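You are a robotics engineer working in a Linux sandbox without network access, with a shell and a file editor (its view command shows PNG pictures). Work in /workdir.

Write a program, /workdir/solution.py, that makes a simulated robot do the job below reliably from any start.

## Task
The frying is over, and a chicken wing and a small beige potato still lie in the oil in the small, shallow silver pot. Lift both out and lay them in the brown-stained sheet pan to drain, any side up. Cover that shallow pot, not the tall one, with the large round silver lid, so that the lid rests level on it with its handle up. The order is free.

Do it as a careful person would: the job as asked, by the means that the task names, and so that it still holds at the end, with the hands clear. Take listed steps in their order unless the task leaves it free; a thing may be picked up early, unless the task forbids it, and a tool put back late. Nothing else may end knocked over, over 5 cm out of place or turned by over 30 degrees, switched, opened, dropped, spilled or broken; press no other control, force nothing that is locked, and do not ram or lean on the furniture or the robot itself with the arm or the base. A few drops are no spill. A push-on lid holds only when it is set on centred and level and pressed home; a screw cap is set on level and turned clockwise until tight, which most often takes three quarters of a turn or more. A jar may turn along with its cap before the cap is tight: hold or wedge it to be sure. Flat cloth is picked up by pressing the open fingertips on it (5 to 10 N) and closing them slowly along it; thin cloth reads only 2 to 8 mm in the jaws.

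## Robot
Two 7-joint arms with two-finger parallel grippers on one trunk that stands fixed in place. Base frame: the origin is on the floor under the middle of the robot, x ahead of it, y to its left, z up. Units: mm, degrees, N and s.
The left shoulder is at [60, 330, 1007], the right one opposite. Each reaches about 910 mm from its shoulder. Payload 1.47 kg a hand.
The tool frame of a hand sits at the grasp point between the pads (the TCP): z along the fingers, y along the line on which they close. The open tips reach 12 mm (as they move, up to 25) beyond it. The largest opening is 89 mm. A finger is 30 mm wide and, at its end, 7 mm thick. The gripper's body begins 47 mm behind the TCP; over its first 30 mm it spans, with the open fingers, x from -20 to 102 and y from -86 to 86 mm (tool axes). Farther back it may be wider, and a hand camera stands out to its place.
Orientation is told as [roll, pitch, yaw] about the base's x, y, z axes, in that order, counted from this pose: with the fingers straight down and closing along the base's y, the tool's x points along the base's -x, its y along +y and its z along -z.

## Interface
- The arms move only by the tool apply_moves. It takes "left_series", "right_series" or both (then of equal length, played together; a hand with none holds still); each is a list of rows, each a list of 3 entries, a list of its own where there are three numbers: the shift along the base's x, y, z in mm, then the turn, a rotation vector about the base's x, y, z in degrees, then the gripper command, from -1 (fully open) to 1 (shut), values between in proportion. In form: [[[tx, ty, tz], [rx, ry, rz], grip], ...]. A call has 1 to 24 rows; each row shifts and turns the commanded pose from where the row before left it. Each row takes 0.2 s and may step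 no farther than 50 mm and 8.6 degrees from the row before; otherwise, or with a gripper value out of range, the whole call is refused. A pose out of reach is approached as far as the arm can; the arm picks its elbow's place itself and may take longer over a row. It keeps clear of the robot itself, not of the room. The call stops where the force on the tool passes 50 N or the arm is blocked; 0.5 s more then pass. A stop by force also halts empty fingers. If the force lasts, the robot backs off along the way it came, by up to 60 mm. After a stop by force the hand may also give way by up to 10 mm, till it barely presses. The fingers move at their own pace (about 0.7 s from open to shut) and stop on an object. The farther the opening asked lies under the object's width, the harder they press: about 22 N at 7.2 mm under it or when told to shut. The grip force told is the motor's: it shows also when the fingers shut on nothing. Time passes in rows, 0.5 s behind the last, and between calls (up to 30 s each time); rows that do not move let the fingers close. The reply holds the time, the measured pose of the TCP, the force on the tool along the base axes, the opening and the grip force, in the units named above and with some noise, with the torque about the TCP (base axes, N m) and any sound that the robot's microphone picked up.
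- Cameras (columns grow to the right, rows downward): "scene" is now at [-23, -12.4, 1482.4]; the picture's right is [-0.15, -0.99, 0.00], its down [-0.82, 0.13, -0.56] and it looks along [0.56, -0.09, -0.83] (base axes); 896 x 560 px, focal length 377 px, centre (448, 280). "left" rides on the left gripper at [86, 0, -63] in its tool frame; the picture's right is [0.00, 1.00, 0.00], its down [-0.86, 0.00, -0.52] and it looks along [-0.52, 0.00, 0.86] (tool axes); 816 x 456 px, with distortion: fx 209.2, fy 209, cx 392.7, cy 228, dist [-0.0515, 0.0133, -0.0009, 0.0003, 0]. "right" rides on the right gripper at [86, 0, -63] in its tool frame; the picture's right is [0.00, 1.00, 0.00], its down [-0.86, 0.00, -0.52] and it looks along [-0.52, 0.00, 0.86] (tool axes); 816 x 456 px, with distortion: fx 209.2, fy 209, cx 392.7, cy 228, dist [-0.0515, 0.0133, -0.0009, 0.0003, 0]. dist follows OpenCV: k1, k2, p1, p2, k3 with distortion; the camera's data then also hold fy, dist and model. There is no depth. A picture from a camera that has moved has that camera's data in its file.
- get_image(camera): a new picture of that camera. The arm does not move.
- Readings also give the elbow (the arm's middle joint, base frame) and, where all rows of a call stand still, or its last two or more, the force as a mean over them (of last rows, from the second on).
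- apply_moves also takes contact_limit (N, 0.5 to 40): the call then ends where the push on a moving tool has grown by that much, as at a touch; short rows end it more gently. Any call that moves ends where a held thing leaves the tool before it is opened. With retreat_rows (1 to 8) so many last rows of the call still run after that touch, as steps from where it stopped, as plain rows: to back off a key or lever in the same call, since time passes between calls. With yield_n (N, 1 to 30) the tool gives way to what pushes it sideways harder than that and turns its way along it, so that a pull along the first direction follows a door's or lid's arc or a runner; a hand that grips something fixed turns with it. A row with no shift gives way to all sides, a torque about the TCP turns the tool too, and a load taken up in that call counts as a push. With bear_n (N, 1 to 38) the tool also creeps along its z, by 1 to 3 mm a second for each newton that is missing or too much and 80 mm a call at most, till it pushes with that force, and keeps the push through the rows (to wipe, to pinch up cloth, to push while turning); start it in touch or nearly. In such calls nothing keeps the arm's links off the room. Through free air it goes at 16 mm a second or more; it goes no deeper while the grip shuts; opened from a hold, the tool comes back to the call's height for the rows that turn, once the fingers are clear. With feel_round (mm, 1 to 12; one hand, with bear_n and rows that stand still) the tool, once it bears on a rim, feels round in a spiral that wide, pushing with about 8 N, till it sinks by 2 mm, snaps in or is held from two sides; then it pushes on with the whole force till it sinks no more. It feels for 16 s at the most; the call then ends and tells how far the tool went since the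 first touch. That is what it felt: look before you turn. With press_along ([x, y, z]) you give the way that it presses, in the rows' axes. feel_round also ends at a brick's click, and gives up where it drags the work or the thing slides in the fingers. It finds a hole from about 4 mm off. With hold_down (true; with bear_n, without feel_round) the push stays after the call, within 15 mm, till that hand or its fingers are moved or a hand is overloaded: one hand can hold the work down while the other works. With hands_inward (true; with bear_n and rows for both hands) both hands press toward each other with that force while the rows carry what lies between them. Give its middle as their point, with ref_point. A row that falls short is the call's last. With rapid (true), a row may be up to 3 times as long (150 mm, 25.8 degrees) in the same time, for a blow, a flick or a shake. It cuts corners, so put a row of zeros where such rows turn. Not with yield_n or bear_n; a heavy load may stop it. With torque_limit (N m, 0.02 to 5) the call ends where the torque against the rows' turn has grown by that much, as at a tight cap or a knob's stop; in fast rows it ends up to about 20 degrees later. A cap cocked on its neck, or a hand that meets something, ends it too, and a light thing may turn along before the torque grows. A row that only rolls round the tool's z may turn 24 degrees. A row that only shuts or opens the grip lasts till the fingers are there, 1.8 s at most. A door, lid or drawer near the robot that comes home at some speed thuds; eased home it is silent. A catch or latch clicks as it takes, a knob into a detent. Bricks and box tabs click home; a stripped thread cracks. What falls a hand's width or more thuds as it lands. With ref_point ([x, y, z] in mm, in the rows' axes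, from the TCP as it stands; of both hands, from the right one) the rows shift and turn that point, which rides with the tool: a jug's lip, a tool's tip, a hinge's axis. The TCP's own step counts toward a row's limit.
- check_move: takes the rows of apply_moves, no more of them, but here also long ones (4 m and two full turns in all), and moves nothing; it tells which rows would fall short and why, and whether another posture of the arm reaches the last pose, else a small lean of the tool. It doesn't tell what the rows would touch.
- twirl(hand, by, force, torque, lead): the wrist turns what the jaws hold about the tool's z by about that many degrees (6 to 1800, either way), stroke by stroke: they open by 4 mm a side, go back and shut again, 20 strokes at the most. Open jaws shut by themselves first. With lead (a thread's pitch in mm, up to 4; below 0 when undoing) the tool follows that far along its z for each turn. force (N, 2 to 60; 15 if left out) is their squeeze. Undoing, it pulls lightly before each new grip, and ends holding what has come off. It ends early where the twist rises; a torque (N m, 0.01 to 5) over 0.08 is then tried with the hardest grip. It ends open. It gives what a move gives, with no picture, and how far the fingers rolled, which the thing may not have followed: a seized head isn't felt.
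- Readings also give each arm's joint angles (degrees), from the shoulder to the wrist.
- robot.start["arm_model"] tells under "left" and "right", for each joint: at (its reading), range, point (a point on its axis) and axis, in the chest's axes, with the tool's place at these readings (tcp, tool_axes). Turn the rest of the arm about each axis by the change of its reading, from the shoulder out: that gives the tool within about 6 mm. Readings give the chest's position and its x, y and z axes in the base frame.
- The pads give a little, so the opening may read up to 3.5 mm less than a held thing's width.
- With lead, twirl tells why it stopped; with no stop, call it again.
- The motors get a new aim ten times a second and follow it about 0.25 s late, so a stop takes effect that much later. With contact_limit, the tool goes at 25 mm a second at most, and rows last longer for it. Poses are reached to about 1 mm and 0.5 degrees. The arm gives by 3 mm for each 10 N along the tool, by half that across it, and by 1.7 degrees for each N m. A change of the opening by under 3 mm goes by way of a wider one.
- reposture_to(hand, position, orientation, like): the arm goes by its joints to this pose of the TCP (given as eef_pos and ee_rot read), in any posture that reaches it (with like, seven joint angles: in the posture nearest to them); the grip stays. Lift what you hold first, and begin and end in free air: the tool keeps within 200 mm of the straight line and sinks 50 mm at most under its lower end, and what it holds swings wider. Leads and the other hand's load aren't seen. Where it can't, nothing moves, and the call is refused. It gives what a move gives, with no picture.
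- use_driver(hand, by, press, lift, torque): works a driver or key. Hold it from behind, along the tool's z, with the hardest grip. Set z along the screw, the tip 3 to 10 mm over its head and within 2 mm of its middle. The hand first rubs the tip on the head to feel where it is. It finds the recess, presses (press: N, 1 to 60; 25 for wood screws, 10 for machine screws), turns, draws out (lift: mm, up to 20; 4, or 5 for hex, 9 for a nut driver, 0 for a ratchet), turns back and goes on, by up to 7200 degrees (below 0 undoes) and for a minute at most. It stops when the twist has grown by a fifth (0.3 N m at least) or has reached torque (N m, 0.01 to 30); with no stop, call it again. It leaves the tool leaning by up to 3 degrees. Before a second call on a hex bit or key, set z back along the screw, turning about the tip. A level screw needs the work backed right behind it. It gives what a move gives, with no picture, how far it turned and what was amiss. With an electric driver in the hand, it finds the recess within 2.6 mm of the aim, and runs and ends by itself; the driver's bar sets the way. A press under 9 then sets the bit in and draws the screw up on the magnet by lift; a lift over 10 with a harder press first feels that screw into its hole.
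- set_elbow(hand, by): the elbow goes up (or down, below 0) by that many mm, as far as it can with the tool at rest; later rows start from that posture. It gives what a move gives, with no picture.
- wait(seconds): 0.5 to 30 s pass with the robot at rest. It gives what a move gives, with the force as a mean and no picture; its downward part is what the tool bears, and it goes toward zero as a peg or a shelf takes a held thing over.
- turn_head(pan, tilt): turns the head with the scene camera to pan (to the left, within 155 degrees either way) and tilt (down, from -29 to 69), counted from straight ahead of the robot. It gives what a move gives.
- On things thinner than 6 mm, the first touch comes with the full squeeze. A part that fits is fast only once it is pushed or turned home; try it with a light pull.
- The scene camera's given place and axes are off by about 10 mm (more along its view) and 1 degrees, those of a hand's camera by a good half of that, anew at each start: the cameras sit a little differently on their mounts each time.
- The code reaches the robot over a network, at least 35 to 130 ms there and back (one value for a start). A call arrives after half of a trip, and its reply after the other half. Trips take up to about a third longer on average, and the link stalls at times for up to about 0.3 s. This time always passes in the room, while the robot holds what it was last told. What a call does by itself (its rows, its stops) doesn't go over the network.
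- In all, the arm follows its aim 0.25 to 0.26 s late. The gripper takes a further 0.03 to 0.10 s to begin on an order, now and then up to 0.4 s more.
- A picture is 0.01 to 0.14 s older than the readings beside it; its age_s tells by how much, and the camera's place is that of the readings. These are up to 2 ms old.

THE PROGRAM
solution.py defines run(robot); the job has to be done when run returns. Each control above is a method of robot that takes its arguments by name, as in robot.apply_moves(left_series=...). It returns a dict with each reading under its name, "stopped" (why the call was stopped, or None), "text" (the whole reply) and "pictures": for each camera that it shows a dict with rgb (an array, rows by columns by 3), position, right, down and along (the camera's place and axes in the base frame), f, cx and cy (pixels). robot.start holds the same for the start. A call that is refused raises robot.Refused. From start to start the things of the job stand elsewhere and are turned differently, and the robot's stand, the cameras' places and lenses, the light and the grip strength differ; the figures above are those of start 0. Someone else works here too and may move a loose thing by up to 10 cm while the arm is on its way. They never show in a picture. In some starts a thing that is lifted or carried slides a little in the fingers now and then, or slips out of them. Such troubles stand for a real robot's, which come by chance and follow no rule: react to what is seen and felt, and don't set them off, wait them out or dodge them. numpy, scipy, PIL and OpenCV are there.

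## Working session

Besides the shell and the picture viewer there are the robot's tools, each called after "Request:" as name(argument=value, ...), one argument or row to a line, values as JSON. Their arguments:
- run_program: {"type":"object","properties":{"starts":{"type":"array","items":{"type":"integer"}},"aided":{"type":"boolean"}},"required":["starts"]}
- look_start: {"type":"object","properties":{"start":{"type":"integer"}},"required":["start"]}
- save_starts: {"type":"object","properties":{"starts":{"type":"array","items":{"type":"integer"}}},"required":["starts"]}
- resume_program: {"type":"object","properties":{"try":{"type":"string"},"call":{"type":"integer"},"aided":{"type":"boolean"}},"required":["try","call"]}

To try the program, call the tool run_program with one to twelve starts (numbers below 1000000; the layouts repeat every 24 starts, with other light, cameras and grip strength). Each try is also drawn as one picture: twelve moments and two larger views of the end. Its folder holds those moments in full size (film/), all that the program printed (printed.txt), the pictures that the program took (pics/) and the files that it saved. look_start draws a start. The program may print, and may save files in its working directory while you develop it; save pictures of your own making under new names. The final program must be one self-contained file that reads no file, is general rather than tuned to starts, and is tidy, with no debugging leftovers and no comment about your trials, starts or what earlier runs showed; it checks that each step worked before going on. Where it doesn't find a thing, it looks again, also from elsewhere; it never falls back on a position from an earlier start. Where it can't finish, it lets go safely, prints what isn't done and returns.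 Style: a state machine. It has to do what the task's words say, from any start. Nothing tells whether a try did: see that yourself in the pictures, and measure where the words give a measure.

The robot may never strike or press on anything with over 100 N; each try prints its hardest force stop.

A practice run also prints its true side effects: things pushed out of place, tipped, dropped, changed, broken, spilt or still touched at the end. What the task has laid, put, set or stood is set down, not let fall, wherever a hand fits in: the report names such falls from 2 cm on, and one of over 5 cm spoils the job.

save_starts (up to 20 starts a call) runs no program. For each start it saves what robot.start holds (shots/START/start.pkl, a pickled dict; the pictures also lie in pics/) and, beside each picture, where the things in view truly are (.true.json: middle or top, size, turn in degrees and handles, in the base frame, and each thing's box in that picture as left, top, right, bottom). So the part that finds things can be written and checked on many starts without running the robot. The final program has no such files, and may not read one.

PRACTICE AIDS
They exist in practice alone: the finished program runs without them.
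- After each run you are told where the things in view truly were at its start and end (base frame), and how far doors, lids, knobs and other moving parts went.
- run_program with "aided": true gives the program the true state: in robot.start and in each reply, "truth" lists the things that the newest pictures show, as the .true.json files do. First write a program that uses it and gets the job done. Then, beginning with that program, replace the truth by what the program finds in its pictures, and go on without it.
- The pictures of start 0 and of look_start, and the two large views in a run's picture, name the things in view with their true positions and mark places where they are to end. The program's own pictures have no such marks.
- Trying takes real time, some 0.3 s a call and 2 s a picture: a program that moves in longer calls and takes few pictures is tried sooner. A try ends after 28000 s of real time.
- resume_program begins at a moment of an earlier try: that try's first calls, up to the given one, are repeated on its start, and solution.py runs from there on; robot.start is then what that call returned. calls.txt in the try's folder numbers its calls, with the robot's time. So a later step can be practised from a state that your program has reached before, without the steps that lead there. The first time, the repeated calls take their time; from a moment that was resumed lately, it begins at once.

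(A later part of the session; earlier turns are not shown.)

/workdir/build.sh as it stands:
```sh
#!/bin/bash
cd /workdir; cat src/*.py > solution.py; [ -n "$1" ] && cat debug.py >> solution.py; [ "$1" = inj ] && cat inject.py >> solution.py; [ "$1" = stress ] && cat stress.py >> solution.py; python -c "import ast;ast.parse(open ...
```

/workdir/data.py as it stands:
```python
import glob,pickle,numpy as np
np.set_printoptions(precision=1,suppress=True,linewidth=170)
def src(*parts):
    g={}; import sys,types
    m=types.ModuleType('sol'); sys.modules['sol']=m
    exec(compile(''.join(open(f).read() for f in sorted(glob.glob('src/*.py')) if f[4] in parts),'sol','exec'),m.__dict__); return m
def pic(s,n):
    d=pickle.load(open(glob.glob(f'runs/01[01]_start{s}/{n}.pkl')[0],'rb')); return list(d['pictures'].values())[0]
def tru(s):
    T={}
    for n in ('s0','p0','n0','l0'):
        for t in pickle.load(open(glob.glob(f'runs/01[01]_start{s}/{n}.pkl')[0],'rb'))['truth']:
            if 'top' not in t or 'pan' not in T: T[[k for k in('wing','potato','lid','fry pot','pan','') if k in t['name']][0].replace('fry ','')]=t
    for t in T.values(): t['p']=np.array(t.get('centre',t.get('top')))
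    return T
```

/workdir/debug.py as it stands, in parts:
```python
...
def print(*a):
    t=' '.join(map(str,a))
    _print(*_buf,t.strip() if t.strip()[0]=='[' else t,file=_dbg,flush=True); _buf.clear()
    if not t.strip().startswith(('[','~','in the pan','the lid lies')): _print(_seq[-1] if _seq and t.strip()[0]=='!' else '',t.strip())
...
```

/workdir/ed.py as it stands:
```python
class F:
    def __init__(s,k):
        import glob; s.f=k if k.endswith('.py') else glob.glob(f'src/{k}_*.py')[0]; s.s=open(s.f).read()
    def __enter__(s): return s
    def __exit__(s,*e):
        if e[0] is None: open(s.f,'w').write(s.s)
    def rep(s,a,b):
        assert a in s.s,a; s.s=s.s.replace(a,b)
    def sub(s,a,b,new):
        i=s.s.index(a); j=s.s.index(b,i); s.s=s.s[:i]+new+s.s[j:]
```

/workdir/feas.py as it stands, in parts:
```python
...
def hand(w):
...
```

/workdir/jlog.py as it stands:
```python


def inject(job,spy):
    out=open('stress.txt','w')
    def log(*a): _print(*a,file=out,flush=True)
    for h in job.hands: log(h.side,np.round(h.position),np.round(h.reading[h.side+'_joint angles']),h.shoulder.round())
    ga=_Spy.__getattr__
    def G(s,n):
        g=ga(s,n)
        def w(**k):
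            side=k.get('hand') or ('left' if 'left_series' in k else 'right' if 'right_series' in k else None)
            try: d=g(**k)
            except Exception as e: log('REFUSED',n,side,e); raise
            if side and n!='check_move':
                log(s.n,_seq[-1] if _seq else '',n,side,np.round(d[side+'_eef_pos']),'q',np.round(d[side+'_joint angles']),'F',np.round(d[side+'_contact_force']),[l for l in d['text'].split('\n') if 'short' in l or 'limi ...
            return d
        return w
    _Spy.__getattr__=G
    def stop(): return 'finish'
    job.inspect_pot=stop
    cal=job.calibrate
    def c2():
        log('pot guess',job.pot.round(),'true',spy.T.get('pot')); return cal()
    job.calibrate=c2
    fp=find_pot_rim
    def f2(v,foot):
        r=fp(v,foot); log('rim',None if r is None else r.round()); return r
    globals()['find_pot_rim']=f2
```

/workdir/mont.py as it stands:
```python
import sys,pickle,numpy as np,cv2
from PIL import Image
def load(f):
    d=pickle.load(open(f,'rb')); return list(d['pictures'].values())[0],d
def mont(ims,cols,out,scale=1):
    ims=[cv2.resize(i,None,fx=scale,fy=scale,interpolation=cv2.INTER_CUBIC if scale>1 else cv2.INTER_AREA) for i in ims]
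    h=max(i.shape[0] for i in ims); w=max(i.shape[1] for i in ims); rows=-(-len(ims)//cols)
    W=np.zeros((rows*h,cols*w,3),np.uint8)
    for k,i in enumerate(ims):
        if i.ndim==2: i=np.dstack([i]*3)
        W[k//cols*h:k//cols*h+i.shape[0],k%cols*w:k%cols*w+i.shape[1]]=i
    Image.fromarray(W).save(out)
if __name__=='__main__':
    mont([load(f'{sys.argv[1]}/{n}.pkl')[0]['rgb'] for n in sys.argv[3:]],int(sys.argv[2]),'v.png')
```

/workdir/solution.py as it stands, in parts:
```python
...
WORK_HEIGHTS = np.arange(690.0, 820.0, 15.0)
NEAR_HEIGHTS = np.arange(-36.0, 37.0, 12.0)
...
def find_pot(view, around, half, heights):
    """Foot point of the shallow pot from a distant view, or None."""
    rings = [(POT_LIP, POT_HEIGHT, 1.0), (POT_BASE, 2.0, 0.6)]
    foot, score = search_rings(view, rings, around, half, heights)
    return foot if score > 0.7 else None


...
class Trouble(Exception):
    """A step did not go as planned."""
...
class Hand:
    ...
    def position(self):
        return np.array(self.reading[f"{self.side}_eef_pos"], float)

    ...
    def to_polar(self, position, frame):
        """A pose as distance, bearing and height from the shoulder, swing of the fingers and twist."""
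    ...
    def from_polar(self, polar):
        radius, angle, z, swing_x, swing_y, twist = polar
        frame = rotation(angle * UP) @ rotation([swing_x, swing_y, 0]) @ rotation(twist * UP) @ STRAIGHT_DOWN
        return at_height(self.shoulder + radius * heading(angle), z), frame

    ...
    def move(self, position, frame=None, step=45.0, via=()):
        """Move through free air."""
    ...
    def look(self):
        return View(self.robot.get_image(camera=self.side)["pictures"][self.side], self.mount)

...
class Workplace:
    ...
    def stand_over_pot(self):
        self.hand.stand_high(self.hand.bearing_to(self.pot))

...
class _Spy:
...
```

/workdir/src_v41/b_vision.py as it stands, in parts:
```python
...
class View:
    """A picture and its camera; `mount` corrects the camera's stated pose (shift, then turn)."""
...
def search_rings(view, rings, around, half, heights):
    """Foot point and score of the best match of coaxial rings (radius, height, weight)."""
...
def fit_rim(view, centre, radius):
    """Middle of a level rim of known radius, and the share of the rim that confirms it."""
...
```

```bash
cd /workdir && cat runs/041_start972472/pics/110_right.json; echo; cat > hgt.py <<'EOF'
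import glob,json,re,cv2,numpy as np,sys
from data import src
S=src(*'abcde')
def load(j):
    d=json.load(open(j)); d=d.get('camera',d) if isinstance(d.get('camera'),dict) else d
    d['rgb']=cv2.imread(j[:-5]+'.png')[...,::-1]; return d
seen=set(); R=[]
for run in sorted(glob.glob('runs/0[1-4]*_start*'),reverse=True):
    s=int(run.split('start')[1])
    if s in seen or int(run[5:8])<19: continue
    js=sorted(glob.glob(run+'/pics/*.json')); js=[j for j in js if not j.split('/')[-1].startswith('000') and 'true' not in j]
    sc=[j for j in js if 'scene' in j]
    if not sc: continue
    seen.add(s)
    v=S.View(load(sc[0])); foot,score=S.search_rings(v,[(S.POT_LIP,S.POT_HEIGHT,1.0),(S.POT_BASE,2.0,0.6)],np.array([600.,0,0]),900,np.arange(630.,880,15))
    hi=[j for j in js if 'scene' not in j and json.load(open(j))['position'][2]>1290]
    o=''
    if hi:
        h=S.View(load(hi[0])); f2,s2=S.search_rings(h,[(S.POT_LIP,S.POT_HEIGHT,1.0),(S.POT_BASE,2.0,0.6)],foot,150,np.arange(630.,880,10))
        c,sh=S.fit_rim(h,f2+100*S.UP,S.POT_LIP); o=f'hand {f2[2]:.0f} {s2:.2f} fit {c[2]-100:.0f} {sh:.2f}'
    print(s,f'head {foot[2]:.0f} {score:.2f}',o,flush=True)
EOF
python hgt.py | column -c 160
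```

```text
{"position": [538.3, -394.4, 1337.2], "right": [-0.1346, -0.9909, -0.0013], "down": [-0.9881, 0.1343, -0.0745], "along": [0.074, -0.0087, -0.9972], "f": 209.2, "cx": 392.7, "cy": 228.0, "fy": 209.0, "dist": [-0.0515, 0.0133, -0.0009, 0.0003, 0], "model": "radial", "age_s": 0.079}bash: column: command not found
Traceback (most recent call last):
  File "/workdir/hgt.py", line 21, in <module>
    print(s,f'head {foot[2]:.0f} {score:.2f}',o,flush=True)
    ~~~~~^^^^^^^^^^^^^^^^^^^^^^^^^^^^^^^^^^^^^^^^^^^^^^^^^^
BrokenPipeError: [Errno 32] Broken pipe
Exception ignored on flushing sys.stdout:
BrokenPipeError: [Errno 32] Broken pipe
```

```bash
cd /workdir && python hgt.py | paste - - 
```

```text
795406 head 765 1.14 	491282 head 690 1.32 
2 head 765 1.26 	99926 head 735 1.24 hand 720 1.18 fit 731 0.93
972472 head 750 1.29 hand 740 1.12 fit 741 0.95	921312 head 750 1.19 hand 740 1.14 fit 748 0.96
77153 head 780 1.11 hand 760 1.17 fit 767 0.98	728420 head 720 1.30 hand 760 1.15 fit 760 0.97
614565 head 765 1.20 hand 730 1.18 fit 738 0.91	387534 head 765 1.15 hand 740 1.13 fit 743 0.91
244611 head 765 1.23 hand 750 1.12 fit 755 0.93	236452 head 750 1.26 hand 760 1.14 fit 760 0.95
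162361 head 765 1.25 hand 740 1.14 fit 747 0.97	7 head 750 1.21 hand 750 1.10 fit 755 0.93
62 head 735 1.27 hand 740 1.25 fit 746 0.93	14 head 735 1.25 hand 760 1.20 fit 764 0.94
1 head 750 1.19 hand 750 1.10 fit 754 0.89	0 head 750 1.25 hand 750 1.14 fit 747 0.97
4 head 765 1.23 hand 730 1.17 fit 737 0.97	38 head 735 1.23 hand 740 1.19 fit 747 0.93
21 head 765 1.23 hand 750 1.18 fit 752 0.95	18 head 720 1.28 hand 750 1.16 fit 751 0.97
8 head 765 1.24 hand 740 1.16 fit 745 0.95	13 head 750 1.28 hand 750 1.11 fit 756 0.94
11 head 750 1.25 hand 760 1.14 fit 762 0.94	480022 head 750 1.24 hand 740 1.12 fit 747 0.96
480021 head 780 1.09 hand 740 1.13 fit 745 0.94	480018 head 750 1.26 hand 740 1.12 fit 744 0.94
480014 head 750 1.26 hand 750 1.19 fit 758 0.91	480013 head 720 1.28 hand 730 1.11 fit 740 0.92
480011 head 765 1.24 hand 740 1.13 fit 748 0.93	480008 head 765 1.15 hand 740 1.15 fit 741 0.94
480007 head 750 1.27 hand 750 1.12 fit 754 0.93	480004 head 750 1.27 hand 740 1.12 fit 748 0.90
480002 head 735 1.31 hand 750 1.12 fit 754 0.90	480001 head 750 1.29 hand 730 1.11 fit 742 0.94
480000 head 705 1.30 hand 740 1.12 fit 746 0.94	42 head 750 1.25 hand 740 1.10 fit 744 0.93
26 head 735 1.23 	49 head 765 1.23 
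25 head 735 1.26 	52 head 750 1.26 hand 730 1.13 fit 735 0.97
24 head 735 1.26 	48 head 735 1.26 
28 head 780 1.14 hand 750 1.18 fit 752 0.93	9 head 765 1.21 
999983 head 750 1.24 hand 740 1.16 fit 740 0.97	90211 head 750 1.26 hand 760 1.16 fit 761 0.94
864211 head 765 1.29 hand 740 1.13 fit 749 0.92	777007 head 765 1.25 hand 750 1.12 fit 753 0.95
73418 head 750 1.28 hand 740 1.13 fit 739 0.93	618340 head 765 1.20 hand 750 1.12 fit 760 0.96
51237 head 750 1.27 hand 750 1.17 fit 752 0.96	402775 head 750 1.24 hand 750 1.11 fit 754 0.91
333345 head 765 1.21 hand 750 1.12 fit 758 0.94	250014 head 780 1.20 hand 750 1.13 fit 752 0.97
123462 head 765 1.18 hand 740 1.17 fit 748 0.97	11868 head 735 1.28 hand 750 1.13 fit 749 0.90
```

```bash
cd /workdir && cat > e1.py <<'EOF'
from ed import F
with F('f') as f:
    f.rep('''        """See the pot's rim from four sides, to fix both its place and the hand camera's."""
        self.stand_over_pot()
        pictures, centres = [], []
''','''        """See the pot from high up, then its rim from four sides, to fix its place and the hand camera's."""
        self.stand_over_pot()
        found = find_pot(self.hand.look(), self.pot, 200, WORK_HEIGHTS)
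        if found is None:
            raise Trouble("the pot is not where the head saw it")
        self.pot, work_height = found, found[2]
        pictures, centres = [], []
''')
    f.rep('''            if found is None:
                raise Trouble("the pot is not where the head saw it")
            self.pot = found
            pictures''','''            if found is None or abs(found[2] - work_height) > 45:
                raise Trouble("the pot's rim is not where it was seen from high up")
            self.pot = found
            pictures''')
    f.rep('''{"survey": 3, "calibrate": 6,''','''{"survey": 8, "calibrate": 8,''')
with F('c') as f:
    f.rep('''foot, 150, foot[2] + np.arange(-60.0, 61.0, 10.0))''','''foot, 150, foot[2] + NEAR_HEIGHTS)''')
with F('d') as f:
    f.rep('''        self.reading = self.robot.reposture_to(hand=self.side, position=position.tolist(),
                                               orientation=angles.tolist(), like=like)
''','''        for _ in range(3):
            try:
                self.reading = self.robot.reposture_to(hand=self.side, position=position.tolist(),
                                                       orientation=angles.tolist(), like=like)
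                return
            except self.robot.Refused:
                here, there = self.to_polar(self.position, self.frame), self.to_polar(position, frame)
                self.move(*self.from_polar(here + 0.25 * (there - here)))
        raise Trouble("the arm finds no way to its side")
''')
EOF
PYTHONPATH=. python e1.py && ./build.sh dev && cat jlog.py >> solution.py && cat >> solution.py <<'EOF'
_inj=inject
def inject(job,spy):
    _inj(job,spy); n=Counter(); ga=_Spy.__getattr__
    def G(s,name):
        g=ga(s,name)
        def w(**k):
            if name=='reposture_to':
                n[k['hand']]+=1
                if n[k['hand']]<3: raise s.Refused('forced')
            return g(**k)
        return w
    _Spy.__getattr__=G
EOF
```

```text
1685 solution.py
```

Request:
run_program(
  starts=[491282,795406,480000,728420,18,28],
  aided=true,
)

```text
start 491282: the program ran to its end; ended at 37 s after 23 calls; force stops 0; side effects: none; picture: runs/044_start491282/film.png
truly, at the start (base frame, mm): stained sheet pan top [683.0, -35.0, 755.0], turned -135.0 degrees; new potato middle [803.0, -610.0, 771.0], turned -135.0 degrees; pot lid middle [342.0, -243.0, 775.0], turned -52.0 degrees; shallow fry pot middle [771.0, -573.0, 802.0], turned -45.0 degrees
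truly, at the end (base frame, mm): chicken wing middle [738.0, -544.0, 772.0], turned -135.0 degrees; stained sheet pan top [683.0, -35.0, 755.0], turned -135.0 degrees; new potato middle [803.0, -610.0, 771.0], turned -135.0 degrees; pot lid middle [342.0, -243.0, 775.0], turned -52.0 degrees; shallow fry pot middle [771.0, -573.0, 802.0], turned -45.0 degrees
truly, parts that move: thermometer spring clip turns from -8 (shut) to 30 (open) degrees: -5.7 at the start, -5.7 to -5.7 on the way, -5.7 at the end; yellow lighter trigger slides from 0 (shut) to 9 (open) mm: -0 at the start, -0 to -0 on the way, -0 at the end
 not done: the potato is not in the pan; the wing is not in the pan; the pot is not covered
 C

start 795406: the program ran to its end; ended at 40 s after 23 calls; force stops 0; side effects: none; picture: runs/044_start795406/film.png
truly, at the start (base frame, mm): stained sheet pan top [754.0, 106.0, 755.0], turned -135.0 degrees; new potato middle [873.0, -469.0, 771.0], turned -135.0 degrees; pot lid middle [358.0, -147.0, 775.0], turned 62.0 degrees; shallow fry pot middle [842.0, -431.0, 802.0], turned -45.0 degrees
truly, at the end (base frame, mm): chicken wing middle [808.0, -402.0, 772.0], turned -135.0 degrees; stained sheet pan top [754.0, 106.0, 755.0], turned -135.0 degrees; new potato middle [873.0, -469.0, 771.0], turned -135.0 degrees; pot lid middle [358.0, -147.0, 775.0], turned 62.0 degrees; shallow fry pot middle [842.0, -431.0, 802.0], turned -45.0 degrees
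truly, parts that move: yellow lighter trigger slides from 0 (shut) to 9 (open) mm: -0 at the start, -0 to -0 on the way, -0 at the end
 not done: the potato is not in the pan; the wing is not in the pan; the pot is not covered
 C

start 480000: the program ran to its end; ended at 37 s after 23 calls; force stops 0; side effects: none; picture: runs/044_start480000/film.png
truly, at the start (base frame, mm): stained sheet pan top [718.0, 0.0, 755.0], turned -135.0 degrees; new potato middle [838.0, -575.0, 771.0], turned -135.0 degrees; pot lid middle [316.0, -210.0, 775.0], turned -64.0 degrees; shallow fry pot middle [806.0, -537.0, 802.0], turned -45.0 degrees
truly, at the end (base frame, mm): chicken wing middle [773.0, -508.0, 772.0], turned -135.0 degrees; stained sheet pan top [718.0, 0.0, 755.0], turned -135.0 degrees; new potato middle [838.0, -575.0, 771.0], turned -135.0 degrees; pot lid middle [316.0, -210.0, 775.0], turned -64.0 degrees; shallow fry pot middle [806.0, -537.0, 802.0], turned -45.0 degrees
truly, parts that move: yellow lighter trigger slides from 0 (shut) to 9 (open) mm: -0 at the start, -0 to -0 on the way, -0 at the end
 not done: the potato is not in the pan; the wing is not in the pan; the pot is not covered
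 C

start 728420: the program ran to its end; ended at 37 s after 23 calls; force stops 0; side effects: none; picture: runs/044_start728420/film.png
truly, at the start (base frame, mm): chicken wing middle [808.0, -402.0, 772.0], turned -135.0 degrees; stained sheet pan top [754.0, 106.0, 755.0], turned -135.0 degrees; new potato middle [873.0, -469.0, 771.0], turned -135.0 degrees; pot lid middle [349.0, -123.0, 775.0], turned -175.0 degrees; shallow fry pot middle [842.0, -431.0, 802.0], turned -45.0 degrees
truly, at the end (base frame, mm): chicken wing middle [808.0, -402.0, 772.0], turned -135.0 degrees; stained sheet pan top [754.0, 106.0, 755.0], turned -135.0 degrees; new potato middle [873.0, -469.0, 771.0], turned -135.0 degrees; pot lid middle [349.0, -123.0, 775.0], turned -175.0 degrees; shallow fry pot middle [842.0, -431.0, 802.0], turned -45.0 degrees
truly, parts that move: yellow lighter trigger slides from 0 (shut) to 9 (open) mm: -0 at the start, -0 to -0 on the way, -0 at the end
 not done: the potato is not in the pan; the wing is not in the pan; the pot is not covered
 C

start 18: the program ran to its end; ended at 39 s after 23 calls; force stops 0; side effects: none; picture: runs/044_start18/film.png
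truly, at the start (base frame, mm): stained sheet pan top [408.0, 758.0, 755.0], turned -90.0 degrees; new potato middle [899.0, 436.0, 771.0], turned -90.0 degrees; pot lid middle [448.0, 309.0, 775.0], turned 12.0 degrees; shallow fry pot middle [850.0, 440.0, 802.0], turned 0.0 degrees
truly, at the end (base frame, mm): chicken wing middle [806.0, 437.0, 772.0], turned -90.0 degrees; stained sheet pan top [408.0, 758.0, 755.0], turned -90.0 degrees; new potato middle [899.0, 436.0, 771.0], turned -90.0 degrees; pot lid middle [448.0, 309.0, 775.0], turned 12.0 degrees; shallow fry pot middle [850.0, 440.0, 802.0], turned 0.0 degrees
truly, parts that move: yellow lighter trigger slides from 0 (shut) to 9 (open) mm: -0 at the start, -0 to -0 on the way, -0 at the end
 not done: the potato is not in the pan; the wing is not in the pan; the pot is not covered
 C

start 28: the program ran to its end; ended at 38 s after 23 calls; force stops 0; side effects: none; picture: runs/044_start28/film.png
truly, at the start (base frame, mm): stained sheet pan top [408.0, 758.0, 755.0], turned -90.0 degrees; new potato middle [899.0, 436.0, 771.0], turned -90.0 degrees; pot lid middle [442.0, 305.0, 775.0], turned -56.0 degrees; shallow fry pot middle [850.0, 440.0, 802.0], turned 0.0 degrees; stained sheet pan middle [408.0, 758.0, 765.0], turned -89.0 degrees
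truly, at the end (base frame, mm): chicken wing middle [806.0, 437.0, 772.0], turned -90.0 degrees; new potato middle [899.0, 436.0, 771.0], turned -90.0 degrees; pot lid middle [442.0, 305.0, 775.0], turned -56.0 degrees; shallow fry pot middle [850.0, 440.0, 802.0], turned 0.0 degrees
truly, parts that move: yellow lighter trigger slides from 0 (shut) to 9 (open) mm: -0 at the start, -0 to -0 on the way, -0 at the end
 not done: the potato is not in the pan; the wing is not in the pan; the pot is not covered
 C
```

```bash
cd /workdir && R=$(ls runs | tail -1 | cut -c1-3); for d in runs/${R}_*; do echo == $d; grep -h "calibrate \[" $d/dbg.txt | cut -c1-120; grep -h "guess\|rim" $d/stress.txt | tr '\n' ' ' | cut -c1-220; echo; done; grep survey runs/${R}_start795406/stress.txt | cut -c1-130
```

```text
== runs/044_start18
calibrate [20 t=34] potErr [0.7 0.7 0.2] mount [-5.7 -0.8 -3.1 -0.4  0.1 -0.4]
pot guess [868. 460. 720.] true (array([850., 440., 802.]), 0.0) rim [857. 439. 752.] rim [852. 435. 752.] rim [853. 438. 748.] rim [852. 435. 749.] 

== runs/044_start28
calibrate [20 t=33] potErr [-0.4  0.2  0.2] mount [ 1.5  4.8 -2.2 -0.4  0.5 -0.7]
pot guess [852. 432. 780.] true (array([850., 440., 802.]), 0.0) rim [852. 447. 747.] rim [857. 442. 750.] rim [854. 446. 753.] rim [856. 444. 751.] 

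== runs/044_start480000
calibrate [20 t=32] potErr [-0.6 -0.1 -1.3] mount [ 2.  -1.5 -5.1 -0.3 -0.  -0.1]
pot guess [ 824. -564.  705.] true (array([ 806., -537.,  802.]), -45.0) rim [ 805. -538.  746.] rim [ 805. -538.  746.] rim [ 806. -533.  747.] rim [ 806. -536.  746.] 

== runs/044_start491282
calibrate [20 t=32] potErr [ 0.9  1.3 -1.5] mount [-4.3  3.   3.6 -0.1 -0.   0.1]
pot guess [ 780. -592.  690.] true (array([ 771., -573.,  802.]), -45.0) rim [ 777. -571.  755.] rim [ 774. -575.  756.] rim [ 774. -578.  752.] rim [ 774. -577.  754.] 

== runs/044_start728420
calibrate [20 t=32] potErr [-1.8  0.  -1.8] mount [ 6.3 -0.1  5.4 -0.7  0.  -0.1]
pot guess [ 840. -440.  720.] true (array([ 842., -431.,  802.]), -45.0) rim [ 837. -422.  752.] rim [ 845. -424.  753.] rim [ 842. -429.  759.] rim [ 844. -425.  756.] 

== runs/044_start795406
calibrate [20 t=35] potErr [-1.1 -0.3 -1.2] mount [-0.4 -0.9  3.9  0.2  0.2  0.2]
pot guess [ 848. -440.  765.] true (array([ 842., -431.,  802.]), -45.0) rim [ 838. -430.  754.] rim [ 840. -428.  753.] rim [ 839. -433.  754.] rim [ 839. -431.  754.] 

1 survey apply_moves left [ 466.   -7. 1237.] q [  32.   20.   12.   46.   -5.  109. -138.] F [-1.  1.  0.] []
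2 survey apply_moves left [ 525.  237. 1235.] q [  13.    6.   -2.   65.    0.  105. -105.] F [-1.  0. -0.] []
3 survey apply_moves left [ 492.  408. 1237.] q [  2.  -1. -13.  73.   0. 105. -79.] F [ 0.  1. -1.] []
4 survey reposture_to left [ 145.  649. 1237.] q [-76. -19.   1.  90.   0. 109.  -0.] F [-0.  0. -0.] []
5 survey apply_moves right [ 415. -327. 1238.] q [  84.  -32.  -49.   84.  -27.  116. -152.] F [ 0. -1.  1.] []
6 survey apply_moves right [ 391. -440. 1236.] q [  60.  -32.  -46.   86.  -25.  115. -108.] F [ 0. -0.  1.] []
7 survey apply_moves right [ 351. -517. 1236.] q [ 42. -31. -45.  87. -23. 114. -76.] F [-0.  1. -0.] []
8 survey reposture_to right [ 145. -649. 1238.] q [-76. -19.   1.  90.   0. 108.  -0.] F [-1.  1. -0.] []
```

```bash
cd /workdir && ./build.sh && awk 'length>116{print FILENAME": "FNR}' solution.py; cp solution.py solution_v45.py && rm -rf src_v45 && cp -r src src_v45; md5sum solution.py
```

```text
1633 solution.py
79f96d822e401b4bf37859417c6cf07e  solution.py
```

Request:
run_program(
  starts=[242679,203219,273853,327571,132200,467265,547866,402407,88997,956767,334402,732036],
  aided=false,
)

```text
start 242679: the program ran to its end; ended at 203 s after 130 calls; force stops 0; side effects: none; picture: runs/045_start242679/film.png
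truly, at the start (base frame, mm): stained sheet pan top [754.0, 106.0, 755.0], turned -135.0 degrees; new potato middle [873.0, -469.0, 771.0], turned -135.0 degrees; pot lid middle [364.0, -146.0, 775.0], turned 66.0 degrees; shallow fry pot middle [842.0, -431.0, 802.0], turned -45.0 degrees
truly, at the end (base frame, mm): chicken wing middle [665.0, 128.0, 771.0], turned -147.0 degrees; stained sheet pan top [754.0, 106.0, 755.0], turned -135.0 degrees; new potato middle [766.0, 51.0, 771.0], turned -64.0 degrees; pot lid middle [840.0, -432.0, 875.0], turned 173.0 degrees; shallow fry pot middle [842.0, -431.0, 802.0], turned -45.0 degrees
truly, parts that move: yellow lighter trigger slides from 0 (shut) to 9 (open) mm: -0 at the start, -0 to -0 on the way, -0 at the end; thermometer spring clip turns from -8 (shut) to 30 (open) degrees: -5.7 at the start, -5.7 to -5.7 on the way, -5.7 at the end
done

start 203219: the program ran to its end; ended at 204 s after 132 calls; force stops 0; side effects: none; picture: runs/045_start203219/film.png
truly, at the start (base frame, mm): chicken wing middle [808.0, -402.0, 772.0], turned -135.0 degrees; stained sheet pan top [754.0, 106.0, 755.0], turned -135.0 degrees; new potato middle [873.0, -469.0, 771.0], turned -135.0 degrees; pot lid middle [484.0, -232.0, 775.0], turned -34.0 degrees; shallow fry pot middle [842.0, -431.0, 802.0], turned -45.0 degrees
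truly, at the end (base frame, mm): chicken wing middle [668.0, 126.0, 772.0], turned -149.0 degrees; stained sheet pan top [754.0, 106.0, 755.0], turned -135.0 degrees; new potato middle [776.0, 57.0, 771.0], turned -56.0 degrees; pot lid middle [842.0, -430.0, 875.0], turned -7.0 degrees; shallow fry pot middle [842.0, -431.0, 802.0], turned -45.0 degrees
truly, parts that move: yellow lighter trigger slides from 0 (shut) to 9 (open) mm: -0 at the start, -0 to -0 on the way, -0 at the end; thermometer spring clip turns from -8 (shut) to 30 (open) degrees: -5.7 at the start, -5.7 to -5.7 on the way, -5.7 at the end
done

start 273853: the program ran to its end; ended at 207 s after 135 calls; force stops 0; side effects: none; picture: runs/045_start273853/film.png
truly, at the start (base frame, mm): stained sheet pan top [683.0, -35.0, 755.0], turned -135.0 degrees; new potato middle [803.0, -611.0, 771.0], turned -135.0 degrees; pot lid middle [281.0, -224.0, 775.0], turned 137.0 degrees; shallow fry pot middle [771.0, -573.0, 802.0], turned -45.0 degrees
truly, at the end (base frame, mm): chicken wing middle [621.0, -29.0, 771.0], turned -153.0 degrees; stained sheet pan top [683.0, -35.0, 755.0], turned -135.0 degrees; new potato middle [692.0, -85.0, 771.0], turned -57.0 degrees; pot lid middle [770.0, -574.0, 875.0], turned 161.0 degrees; shallow fry pot middle [771.0, -573.0, 802.0], turned -45.0 degrees
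truly, parts that move: yellow lighter trigger slides from 0 (shut) to 9 (open) mm: -0 at the start, -0 to -0 on the way, -0 at the end; thermometer spring clip turns from -8 (shut) to 30 (open) degrees: -5.7 at the start, -5.7 to -5.7 on the way, -5.7 at the end
done

start 327571: the program ran to its end; ended at 215 s after 140 calls; force stops 0; side effects: none; picture: runs/045_start327571/film.png
truly, at the start (base frame, mm): stained sheet pan top [754.0, 106.0, 755.0], turned -135.0 degrees; new potato middle [873.0, -469.0, 771.0], turned -135.0 degrees; pot lid middle [396.0, -55.0, 775.0], turned 129.0 degrees; shallow fry pot middle [842.0, -431.0, 802.0], turned -45.0 degrees; stained sheet pan middle [754.0, 106.0, 765.0], turned -134.0 degrees
truly, at the end (base frame, mm): chicken wing middle [667.0, 127.0, 771.0], turned -150.0 degrees; stained sheet pan top [754.0, 106.0, 755.0], turned -135.0 degrees; new potato middle [781.0, 59.0, 771.0], turned -55.0 degrees; pot lid middle [842.0, -431.0, 875.0], turned 172.0 degrees; shallow fry pot middle [842.0, -431.0, 802.0], turned -45.0 degrees
truly, parts that move: yellow lighter trigger slides from 0 (shut) to 9 (open) mm: -0 at the start, -0 to -0 on the way, -0 at the end; thermometer spring clip turns from -8 (shut) to 30 (open) degrees: -5.7 at the start, -5.7 to -5.7 on the way, -5.7 at the end
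done

start 132200: the program ran to its end; ended at 207 s after 130 calls; force stops 0; side effects: none; picture: runs/045_start132200/film.png
truly, at the start (base frame, mm): chicken wing middle [738.0, -544.0, 772.0], turned -135.0 degrees; stained sheet pan top [683.0, -35.0, 755.0], turned -135.0 degrees; new potato middle [803.0, -610.0, 771.0], turned -135.0 degrees; pot lid middle [327.0, -327.0, 775.0], turned 126.0 degrees; shallow fry pot middle [771.0, -573.0, 802.0], turned -45.0 degrees
truly, at the end (base frame, mm): chicken wing middle [627.0, 25.0, 771.0], turned -155.0 degrees; stained sheet pan top [683.0, -35.0, 755.0], turned -135.0 degrees; new potato middle [700.0, -75.0, 771.0], turned -59.0 degrees; pot lid middle [772.0, -573.0, 875.0], turned 161.0 degrees; shallow fry pot middle [771.0, -573.0, 802.0], turned -45.0 degrees
truly, parts that move: yellow lighter trigger slides from 0 (shut) to 9 (open) mm: -0 at the start, -0 to -0 on the way, -0 at the end
done

start 467265: the program ran to its end; ended at 232 s after 143 calls; force stops 0; side effects: none; picture: runs/045_start467265/film.png
truly, at the start (base frame, mm): stained sheet pan top [683.0, -35.0, 755.0], turned -135.0 degrees; new potato middle [803.0, -610.0, 771.0], turned -135.0 degrees; pot lid middle [315.0, -228.0, 775.0], turned 128.0 degrees; shallow fry pot middle [771.0, -573.0, 802.0], turned -45.0 degrees; stained sheet pan middle [683.0, -35.0, 765.0], turned -134.0 degrees
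truly, at the end (base frame, mm): chicken wing middle [599.0, 1.0, 771.0], turned -154.0 degrees; stained sheet pan top [683.0, -35.0, 755.0], turned -135.0 degrees; new potato middle [703.0, -87.0, 771.0], turned -61.0 degrees; pot lid middle [770.0, -574.0, 875.0], turned 161.0 degrees; shallow fry pot middle [771.0, -573.0, 802.0], turned -45.0 degrees
truly, parts that move: yellow lighter trigger slides from 0 (shut) to 9 (open) mm: -0 at the start, -0 to -0 on the way, -0 at the end; thermometer spring clip turns from -8 (shut) to 30 (open) degrees: -5.7 at the start, -5.7 to -5.7 on the way, -5.7 at the end
done

start 547866: the program ran to its end; ended at 225 s after 141 calls; force stops 0; side effects: none; picture: runs/045_start547866/film.png
truly, at the start (base frame, mm): stained sheet pan top [408.0, 758.0, 755.0], turned -90.0 degrees; new potato middle [899.0, 436.0, 771.0], turned -90.0 degrees; pot lid middle [448.0, 309.0, 775.0], turned 12.0 degrees; shallow fry pot middle [850.0, 440.0, 802.0], turned 0.0 degrees; stained sheet pan middle [408.0, 758.0, 765.0], turned -89.0 degrees
truly, at the end (base frame, mm): chicken wing middle [325.0, 714.0, 771.0], turned -126.0 degrees; stained sheet pan top [408.0, 758.0, 755.0], turned -90.0 degrees; new potato middle [458.0, 730.0, 771.0], turned -31.0 degrees; pot lid middle [851.0, 440.0, 875.0], turned -172.0 degrees; shallow fry pot middle [850.0, 440.0, 802.0], turned 0.0 degrees
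truly, parts that move: yellow lighter trigger slides from 0 (shut) to 9 (open) mm: -0 at the start, -0 to -0 on the way, -0 at the end
done

start 402407: the program ran to its end; ended at 205 s after 131 calls; force stops 0; side effects: none; picture: runs/045_start402407/film.png
truly, at the start (base frame, mm): chicken wing middle [808.0, -402.0, 772.0], turned -135.0 degrees; stained sheet pan top [754.0, 106.0, 755.0], turned -135.0 degrees; new potato middle [873.0, -469.0, 771.0], turned -135.0 degrees; pot lid middle [379.0, -177.0, 775.0], turned 60.0 degrees; shallow fry pot middle [842.0, -431.0, 802.0], turned -45.0 degrees; stained sheet pan middle [754.0, 106.0, 765.0], turned -134.0 degrees
truly, at the end (base frame, mm): chicken wing middle [669.0, 125.0, 771.0], turned -147.0 degrees; stained sheet pan top [754.0, 106.0, 755.0], turned -135.0 degrees; new potato middle [783.0, 49.0, 771.0], turned -65.0 degrees; pot lid middle [841.0, -432.0, 875.0], turned 173.0 degrees; shallow fry pot middle [842.0, -431.0, 802.0], turned -45.0 degrees
truly, parts that move: yellow lighter trigger slides from 0 (shut) to 9 (open) mm: -0 at the start, -0 to -0 on the way, -0 at the end; thermometer spring clip turns from -8 (shut) to 30 (open) degrees: -5.7 at the start, -5.7 to -5.7 on the way, -5.7 at the end
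done

start 88997: the program ran to its end; ended at 210 s after 130 calls; force stops 0; side effects: none; picture: runs/045_start88997/film.png
truly, at the start (base frame, mm): stained sheet pan top [754.0, 106.0, 755.0], turned -135.0 degrees; new potato middle [873.0, -469.0, 771.0], turned -135.0 degrees; pot lid middle [373.0, -110.0, 775.0], turned -61.0 degrees; shallow fry pot middle [842.0, -431.0, 802.0], turned -45.0 degrees
truly, at the end (base frame, mm): chicken wing middle [670.0, 124.0, 771.0], turned -142.0 degrees; stained sheet pan top [754.0, 106.0, 755.0], turned -135.0 degrees; new potato middle [789.0, 66.0, 771.0], turned -65.0 degrees; pot lid middle [842.0, -431.0, 875.0], turned 173.0 degrees; shallow fry pot middle [842.0, -431.0, 802.0], turned -45.0 degrees
truly, parts that move: yellow lighter trigger slides from 0 (shut) to 9 (open) mm: -0 at the start, -0 to -0 on the way, -0 at the end
done

start 956767: the program ran to its end; ended at 225 s after 140 calls; force stops 0; side effects: none; picture: runs/045_start956767/film.png
truly, at the start (base frame, mm): chicken wing middle [738.0, -544.0, 772.0], turned -135.0 degrees; stained sheet pan top [683.0, -35.0, 755.0], turned -135.0 degrees; new potato middle [803.0, -611.0, 771.0], turned -135.0 degrees; pot lid middle [292.0, -249.0, 775.0], turned 86.0 degrees; shallow fry pot middle [771.0, -573.0, 802.0], turned -45.0 degrees; stained sheet pan middle [683.0, -35.0, 765.0], turned -134.0 degrees
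truly, at the end (base frame, mm): chicken wing middle [617.0, -27.0, 771.0], turned -154.0 degrees; stained sheet pan top [683.0, -35.0, 755.0], turned -135.0 degrees; new potato middle [736.0, -97.0, 771.0], turned -63.0 degrees; pot lid middle [772.0, -572.0, 875.0], turned -19.0 degrees; shallow fry pot middle [771.0, -573.0, 802.0], turned -45.0 degrees
truly, parts that move: yellow lighter trigger slides from 0 (shut) to 9 (open) mm: -0 at the start, -0 to -0 on the way, -0 at the end; thermometer spring clip turns from -8 (shut) to 30 (open) degrees: -5.7 at the start, -5.7 to -5.7 on the way, -5.7 at the end
done

start 334402: the program ran to its end; ended at 201 s after 128 calls; force stops 0; side effects: none; picture: runs/045_start334402/film.png
truly, at the start (base frame, mm): stained sheet pan top [754.0, 106.0, 755.0], turned -135.0 degrees; new potato middle [873.0, -469.0, 771.0], turned -135.0 degrees; pot lid middle [395.0, -102.0, 775.0], turned -109.0 degrees; shallow fry pot middle [842.0, -431.0, 802.0], turned -45.0 degrees; stained sheet pan middle [754.0, 106.0, 765.0], turned -134.0 degrees
truly, at the end (base frame, mm): chicken wing middle [670.0, 137.0, 771.0], turned -145.0 degrees; stained sheet pan top [754.0, 106.0, 755.0], turned -135.0 degrees; new potato middle [769.0, 53.0, 771.0], turned -65.0 degrees; pot lid middle [841.0, -429.0, 875.0], turned -7.0 degrees; shallow fry pot middle [842.0, -431.0, 802.0], turned -45.0 degrees
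truly, parts that move: yellow lighter trigger slides from 0 (shut) to 9 (open) mm: -0 at the start, -0 to -0 on the way, -0 at the end; thermometer spring clip turns from -8 (shut) to 30 (open) degrees: -5.7 at the start, -5.7 to -5.7 on the way, -5.7 at the end
done

start 732036: the program ran to its end; ended at 217 s after 138 calls; force stops 0; side effects: none; picture: runs/045_start732036/film.png
truly, at the start (base frame, mm): chicken wing middle [738.0, -544.0, 772.0], turned -135.0 degrees; stained sheet pan top [683.0, -35.0, 755.0], turned -135.0 degrees; new potato middle [803.0, -610.0, 771.0], turned -135.0 degrees; pot lid middle [320.0, -272.0, 775.0], turned -26.0 degrees; shallow fry pot middle [771.0, -573.0, 802.0], turned -45.0 degrees; stained sheet pan middle [683.0, -35.0, 765.0], turned -134.0 degrees
truly, at the end (base frame, mm): chicken wing middle [608.0, -11.0, 771.0], turned -155.0 degrees; stained sheet pan top [683.0, -35.0, 755.0], turned -135.0 degrees; new potato middle [704.0, -81.0, 771.0], turned -60.0 degrees; pot lid middle [771.0, -572.0, 875.0], turned -19.0 degrees; shallow fry pot middle [771.0, -573.0, 802.0], turned -45.0 degrees
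truly, parts that move: yellow lighter trigger slides from 0 (shut) to 9 (open) mm: -0 at the start, -0 to -0 on the way, -0 at the end
done
```

```bash
cd /workdir && md5sum solution.py && cat > ends.py <<'EOF'
import sys,glob,cv2
from mont import mont
ims=[]
for d in sorted(glob.glob(f'runs/{sys.argv[1]}_*')):
    im=cv2.imread(d+'/film.png')[600:1000,:640]; im=cv2.resize(im,(480,300),interpolation=cv2.INTER_AREA)
    cv2.putText(im,d.split('start')[1],(5,290),0,.7,(0,255,255),2); ims.append(im)
mont(ims,4,'v.png')
EOF
python ends.py 045; python -c "
import random; random.seed(46)
for b in range(2):
  L=list(range(24)); random.shuffle(L)
  S=[24*random.randrange(2000,41000)+l for l in L]
  print(S[:12],[s%24 for s in S[:12]]); print(S[12:],[s%24 for s in S[12:]])"
```

```text
79f96d822e401b4bf37859417c6cf07e  solution.py
[673957, 800984, 614811, 293531, 788382, 780355, 164897, 770879, 904305, 220046, 728530, 404021] [13, 8, 3, 11, 6, 19, 17, 23, 9, 14, 10, 5]
[577486, 844767, 746280, 480645, 289132, 215776, 983431, 605972, 156594, 575809, 772140, 686594] [22, 15, 0, 21, 4, 16, 7, 20, 18, 1, 12, 2]
[151530, 668184, 206373, 578396, 322051, 947489, 49597, 339760, 521199, 683696, 951839, 84433] [18, 0, 21, 20, 19, 17, 13, 16, 15, 8, 23, 1]
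[861230, 103108, 358774, 417050, 623002, 182935, 167163, 664494, 741131, 327801, 261540, 647381] [14, 4, 22, 2, 10, 7, 3, 6, 11, 9, 12, 5]
```

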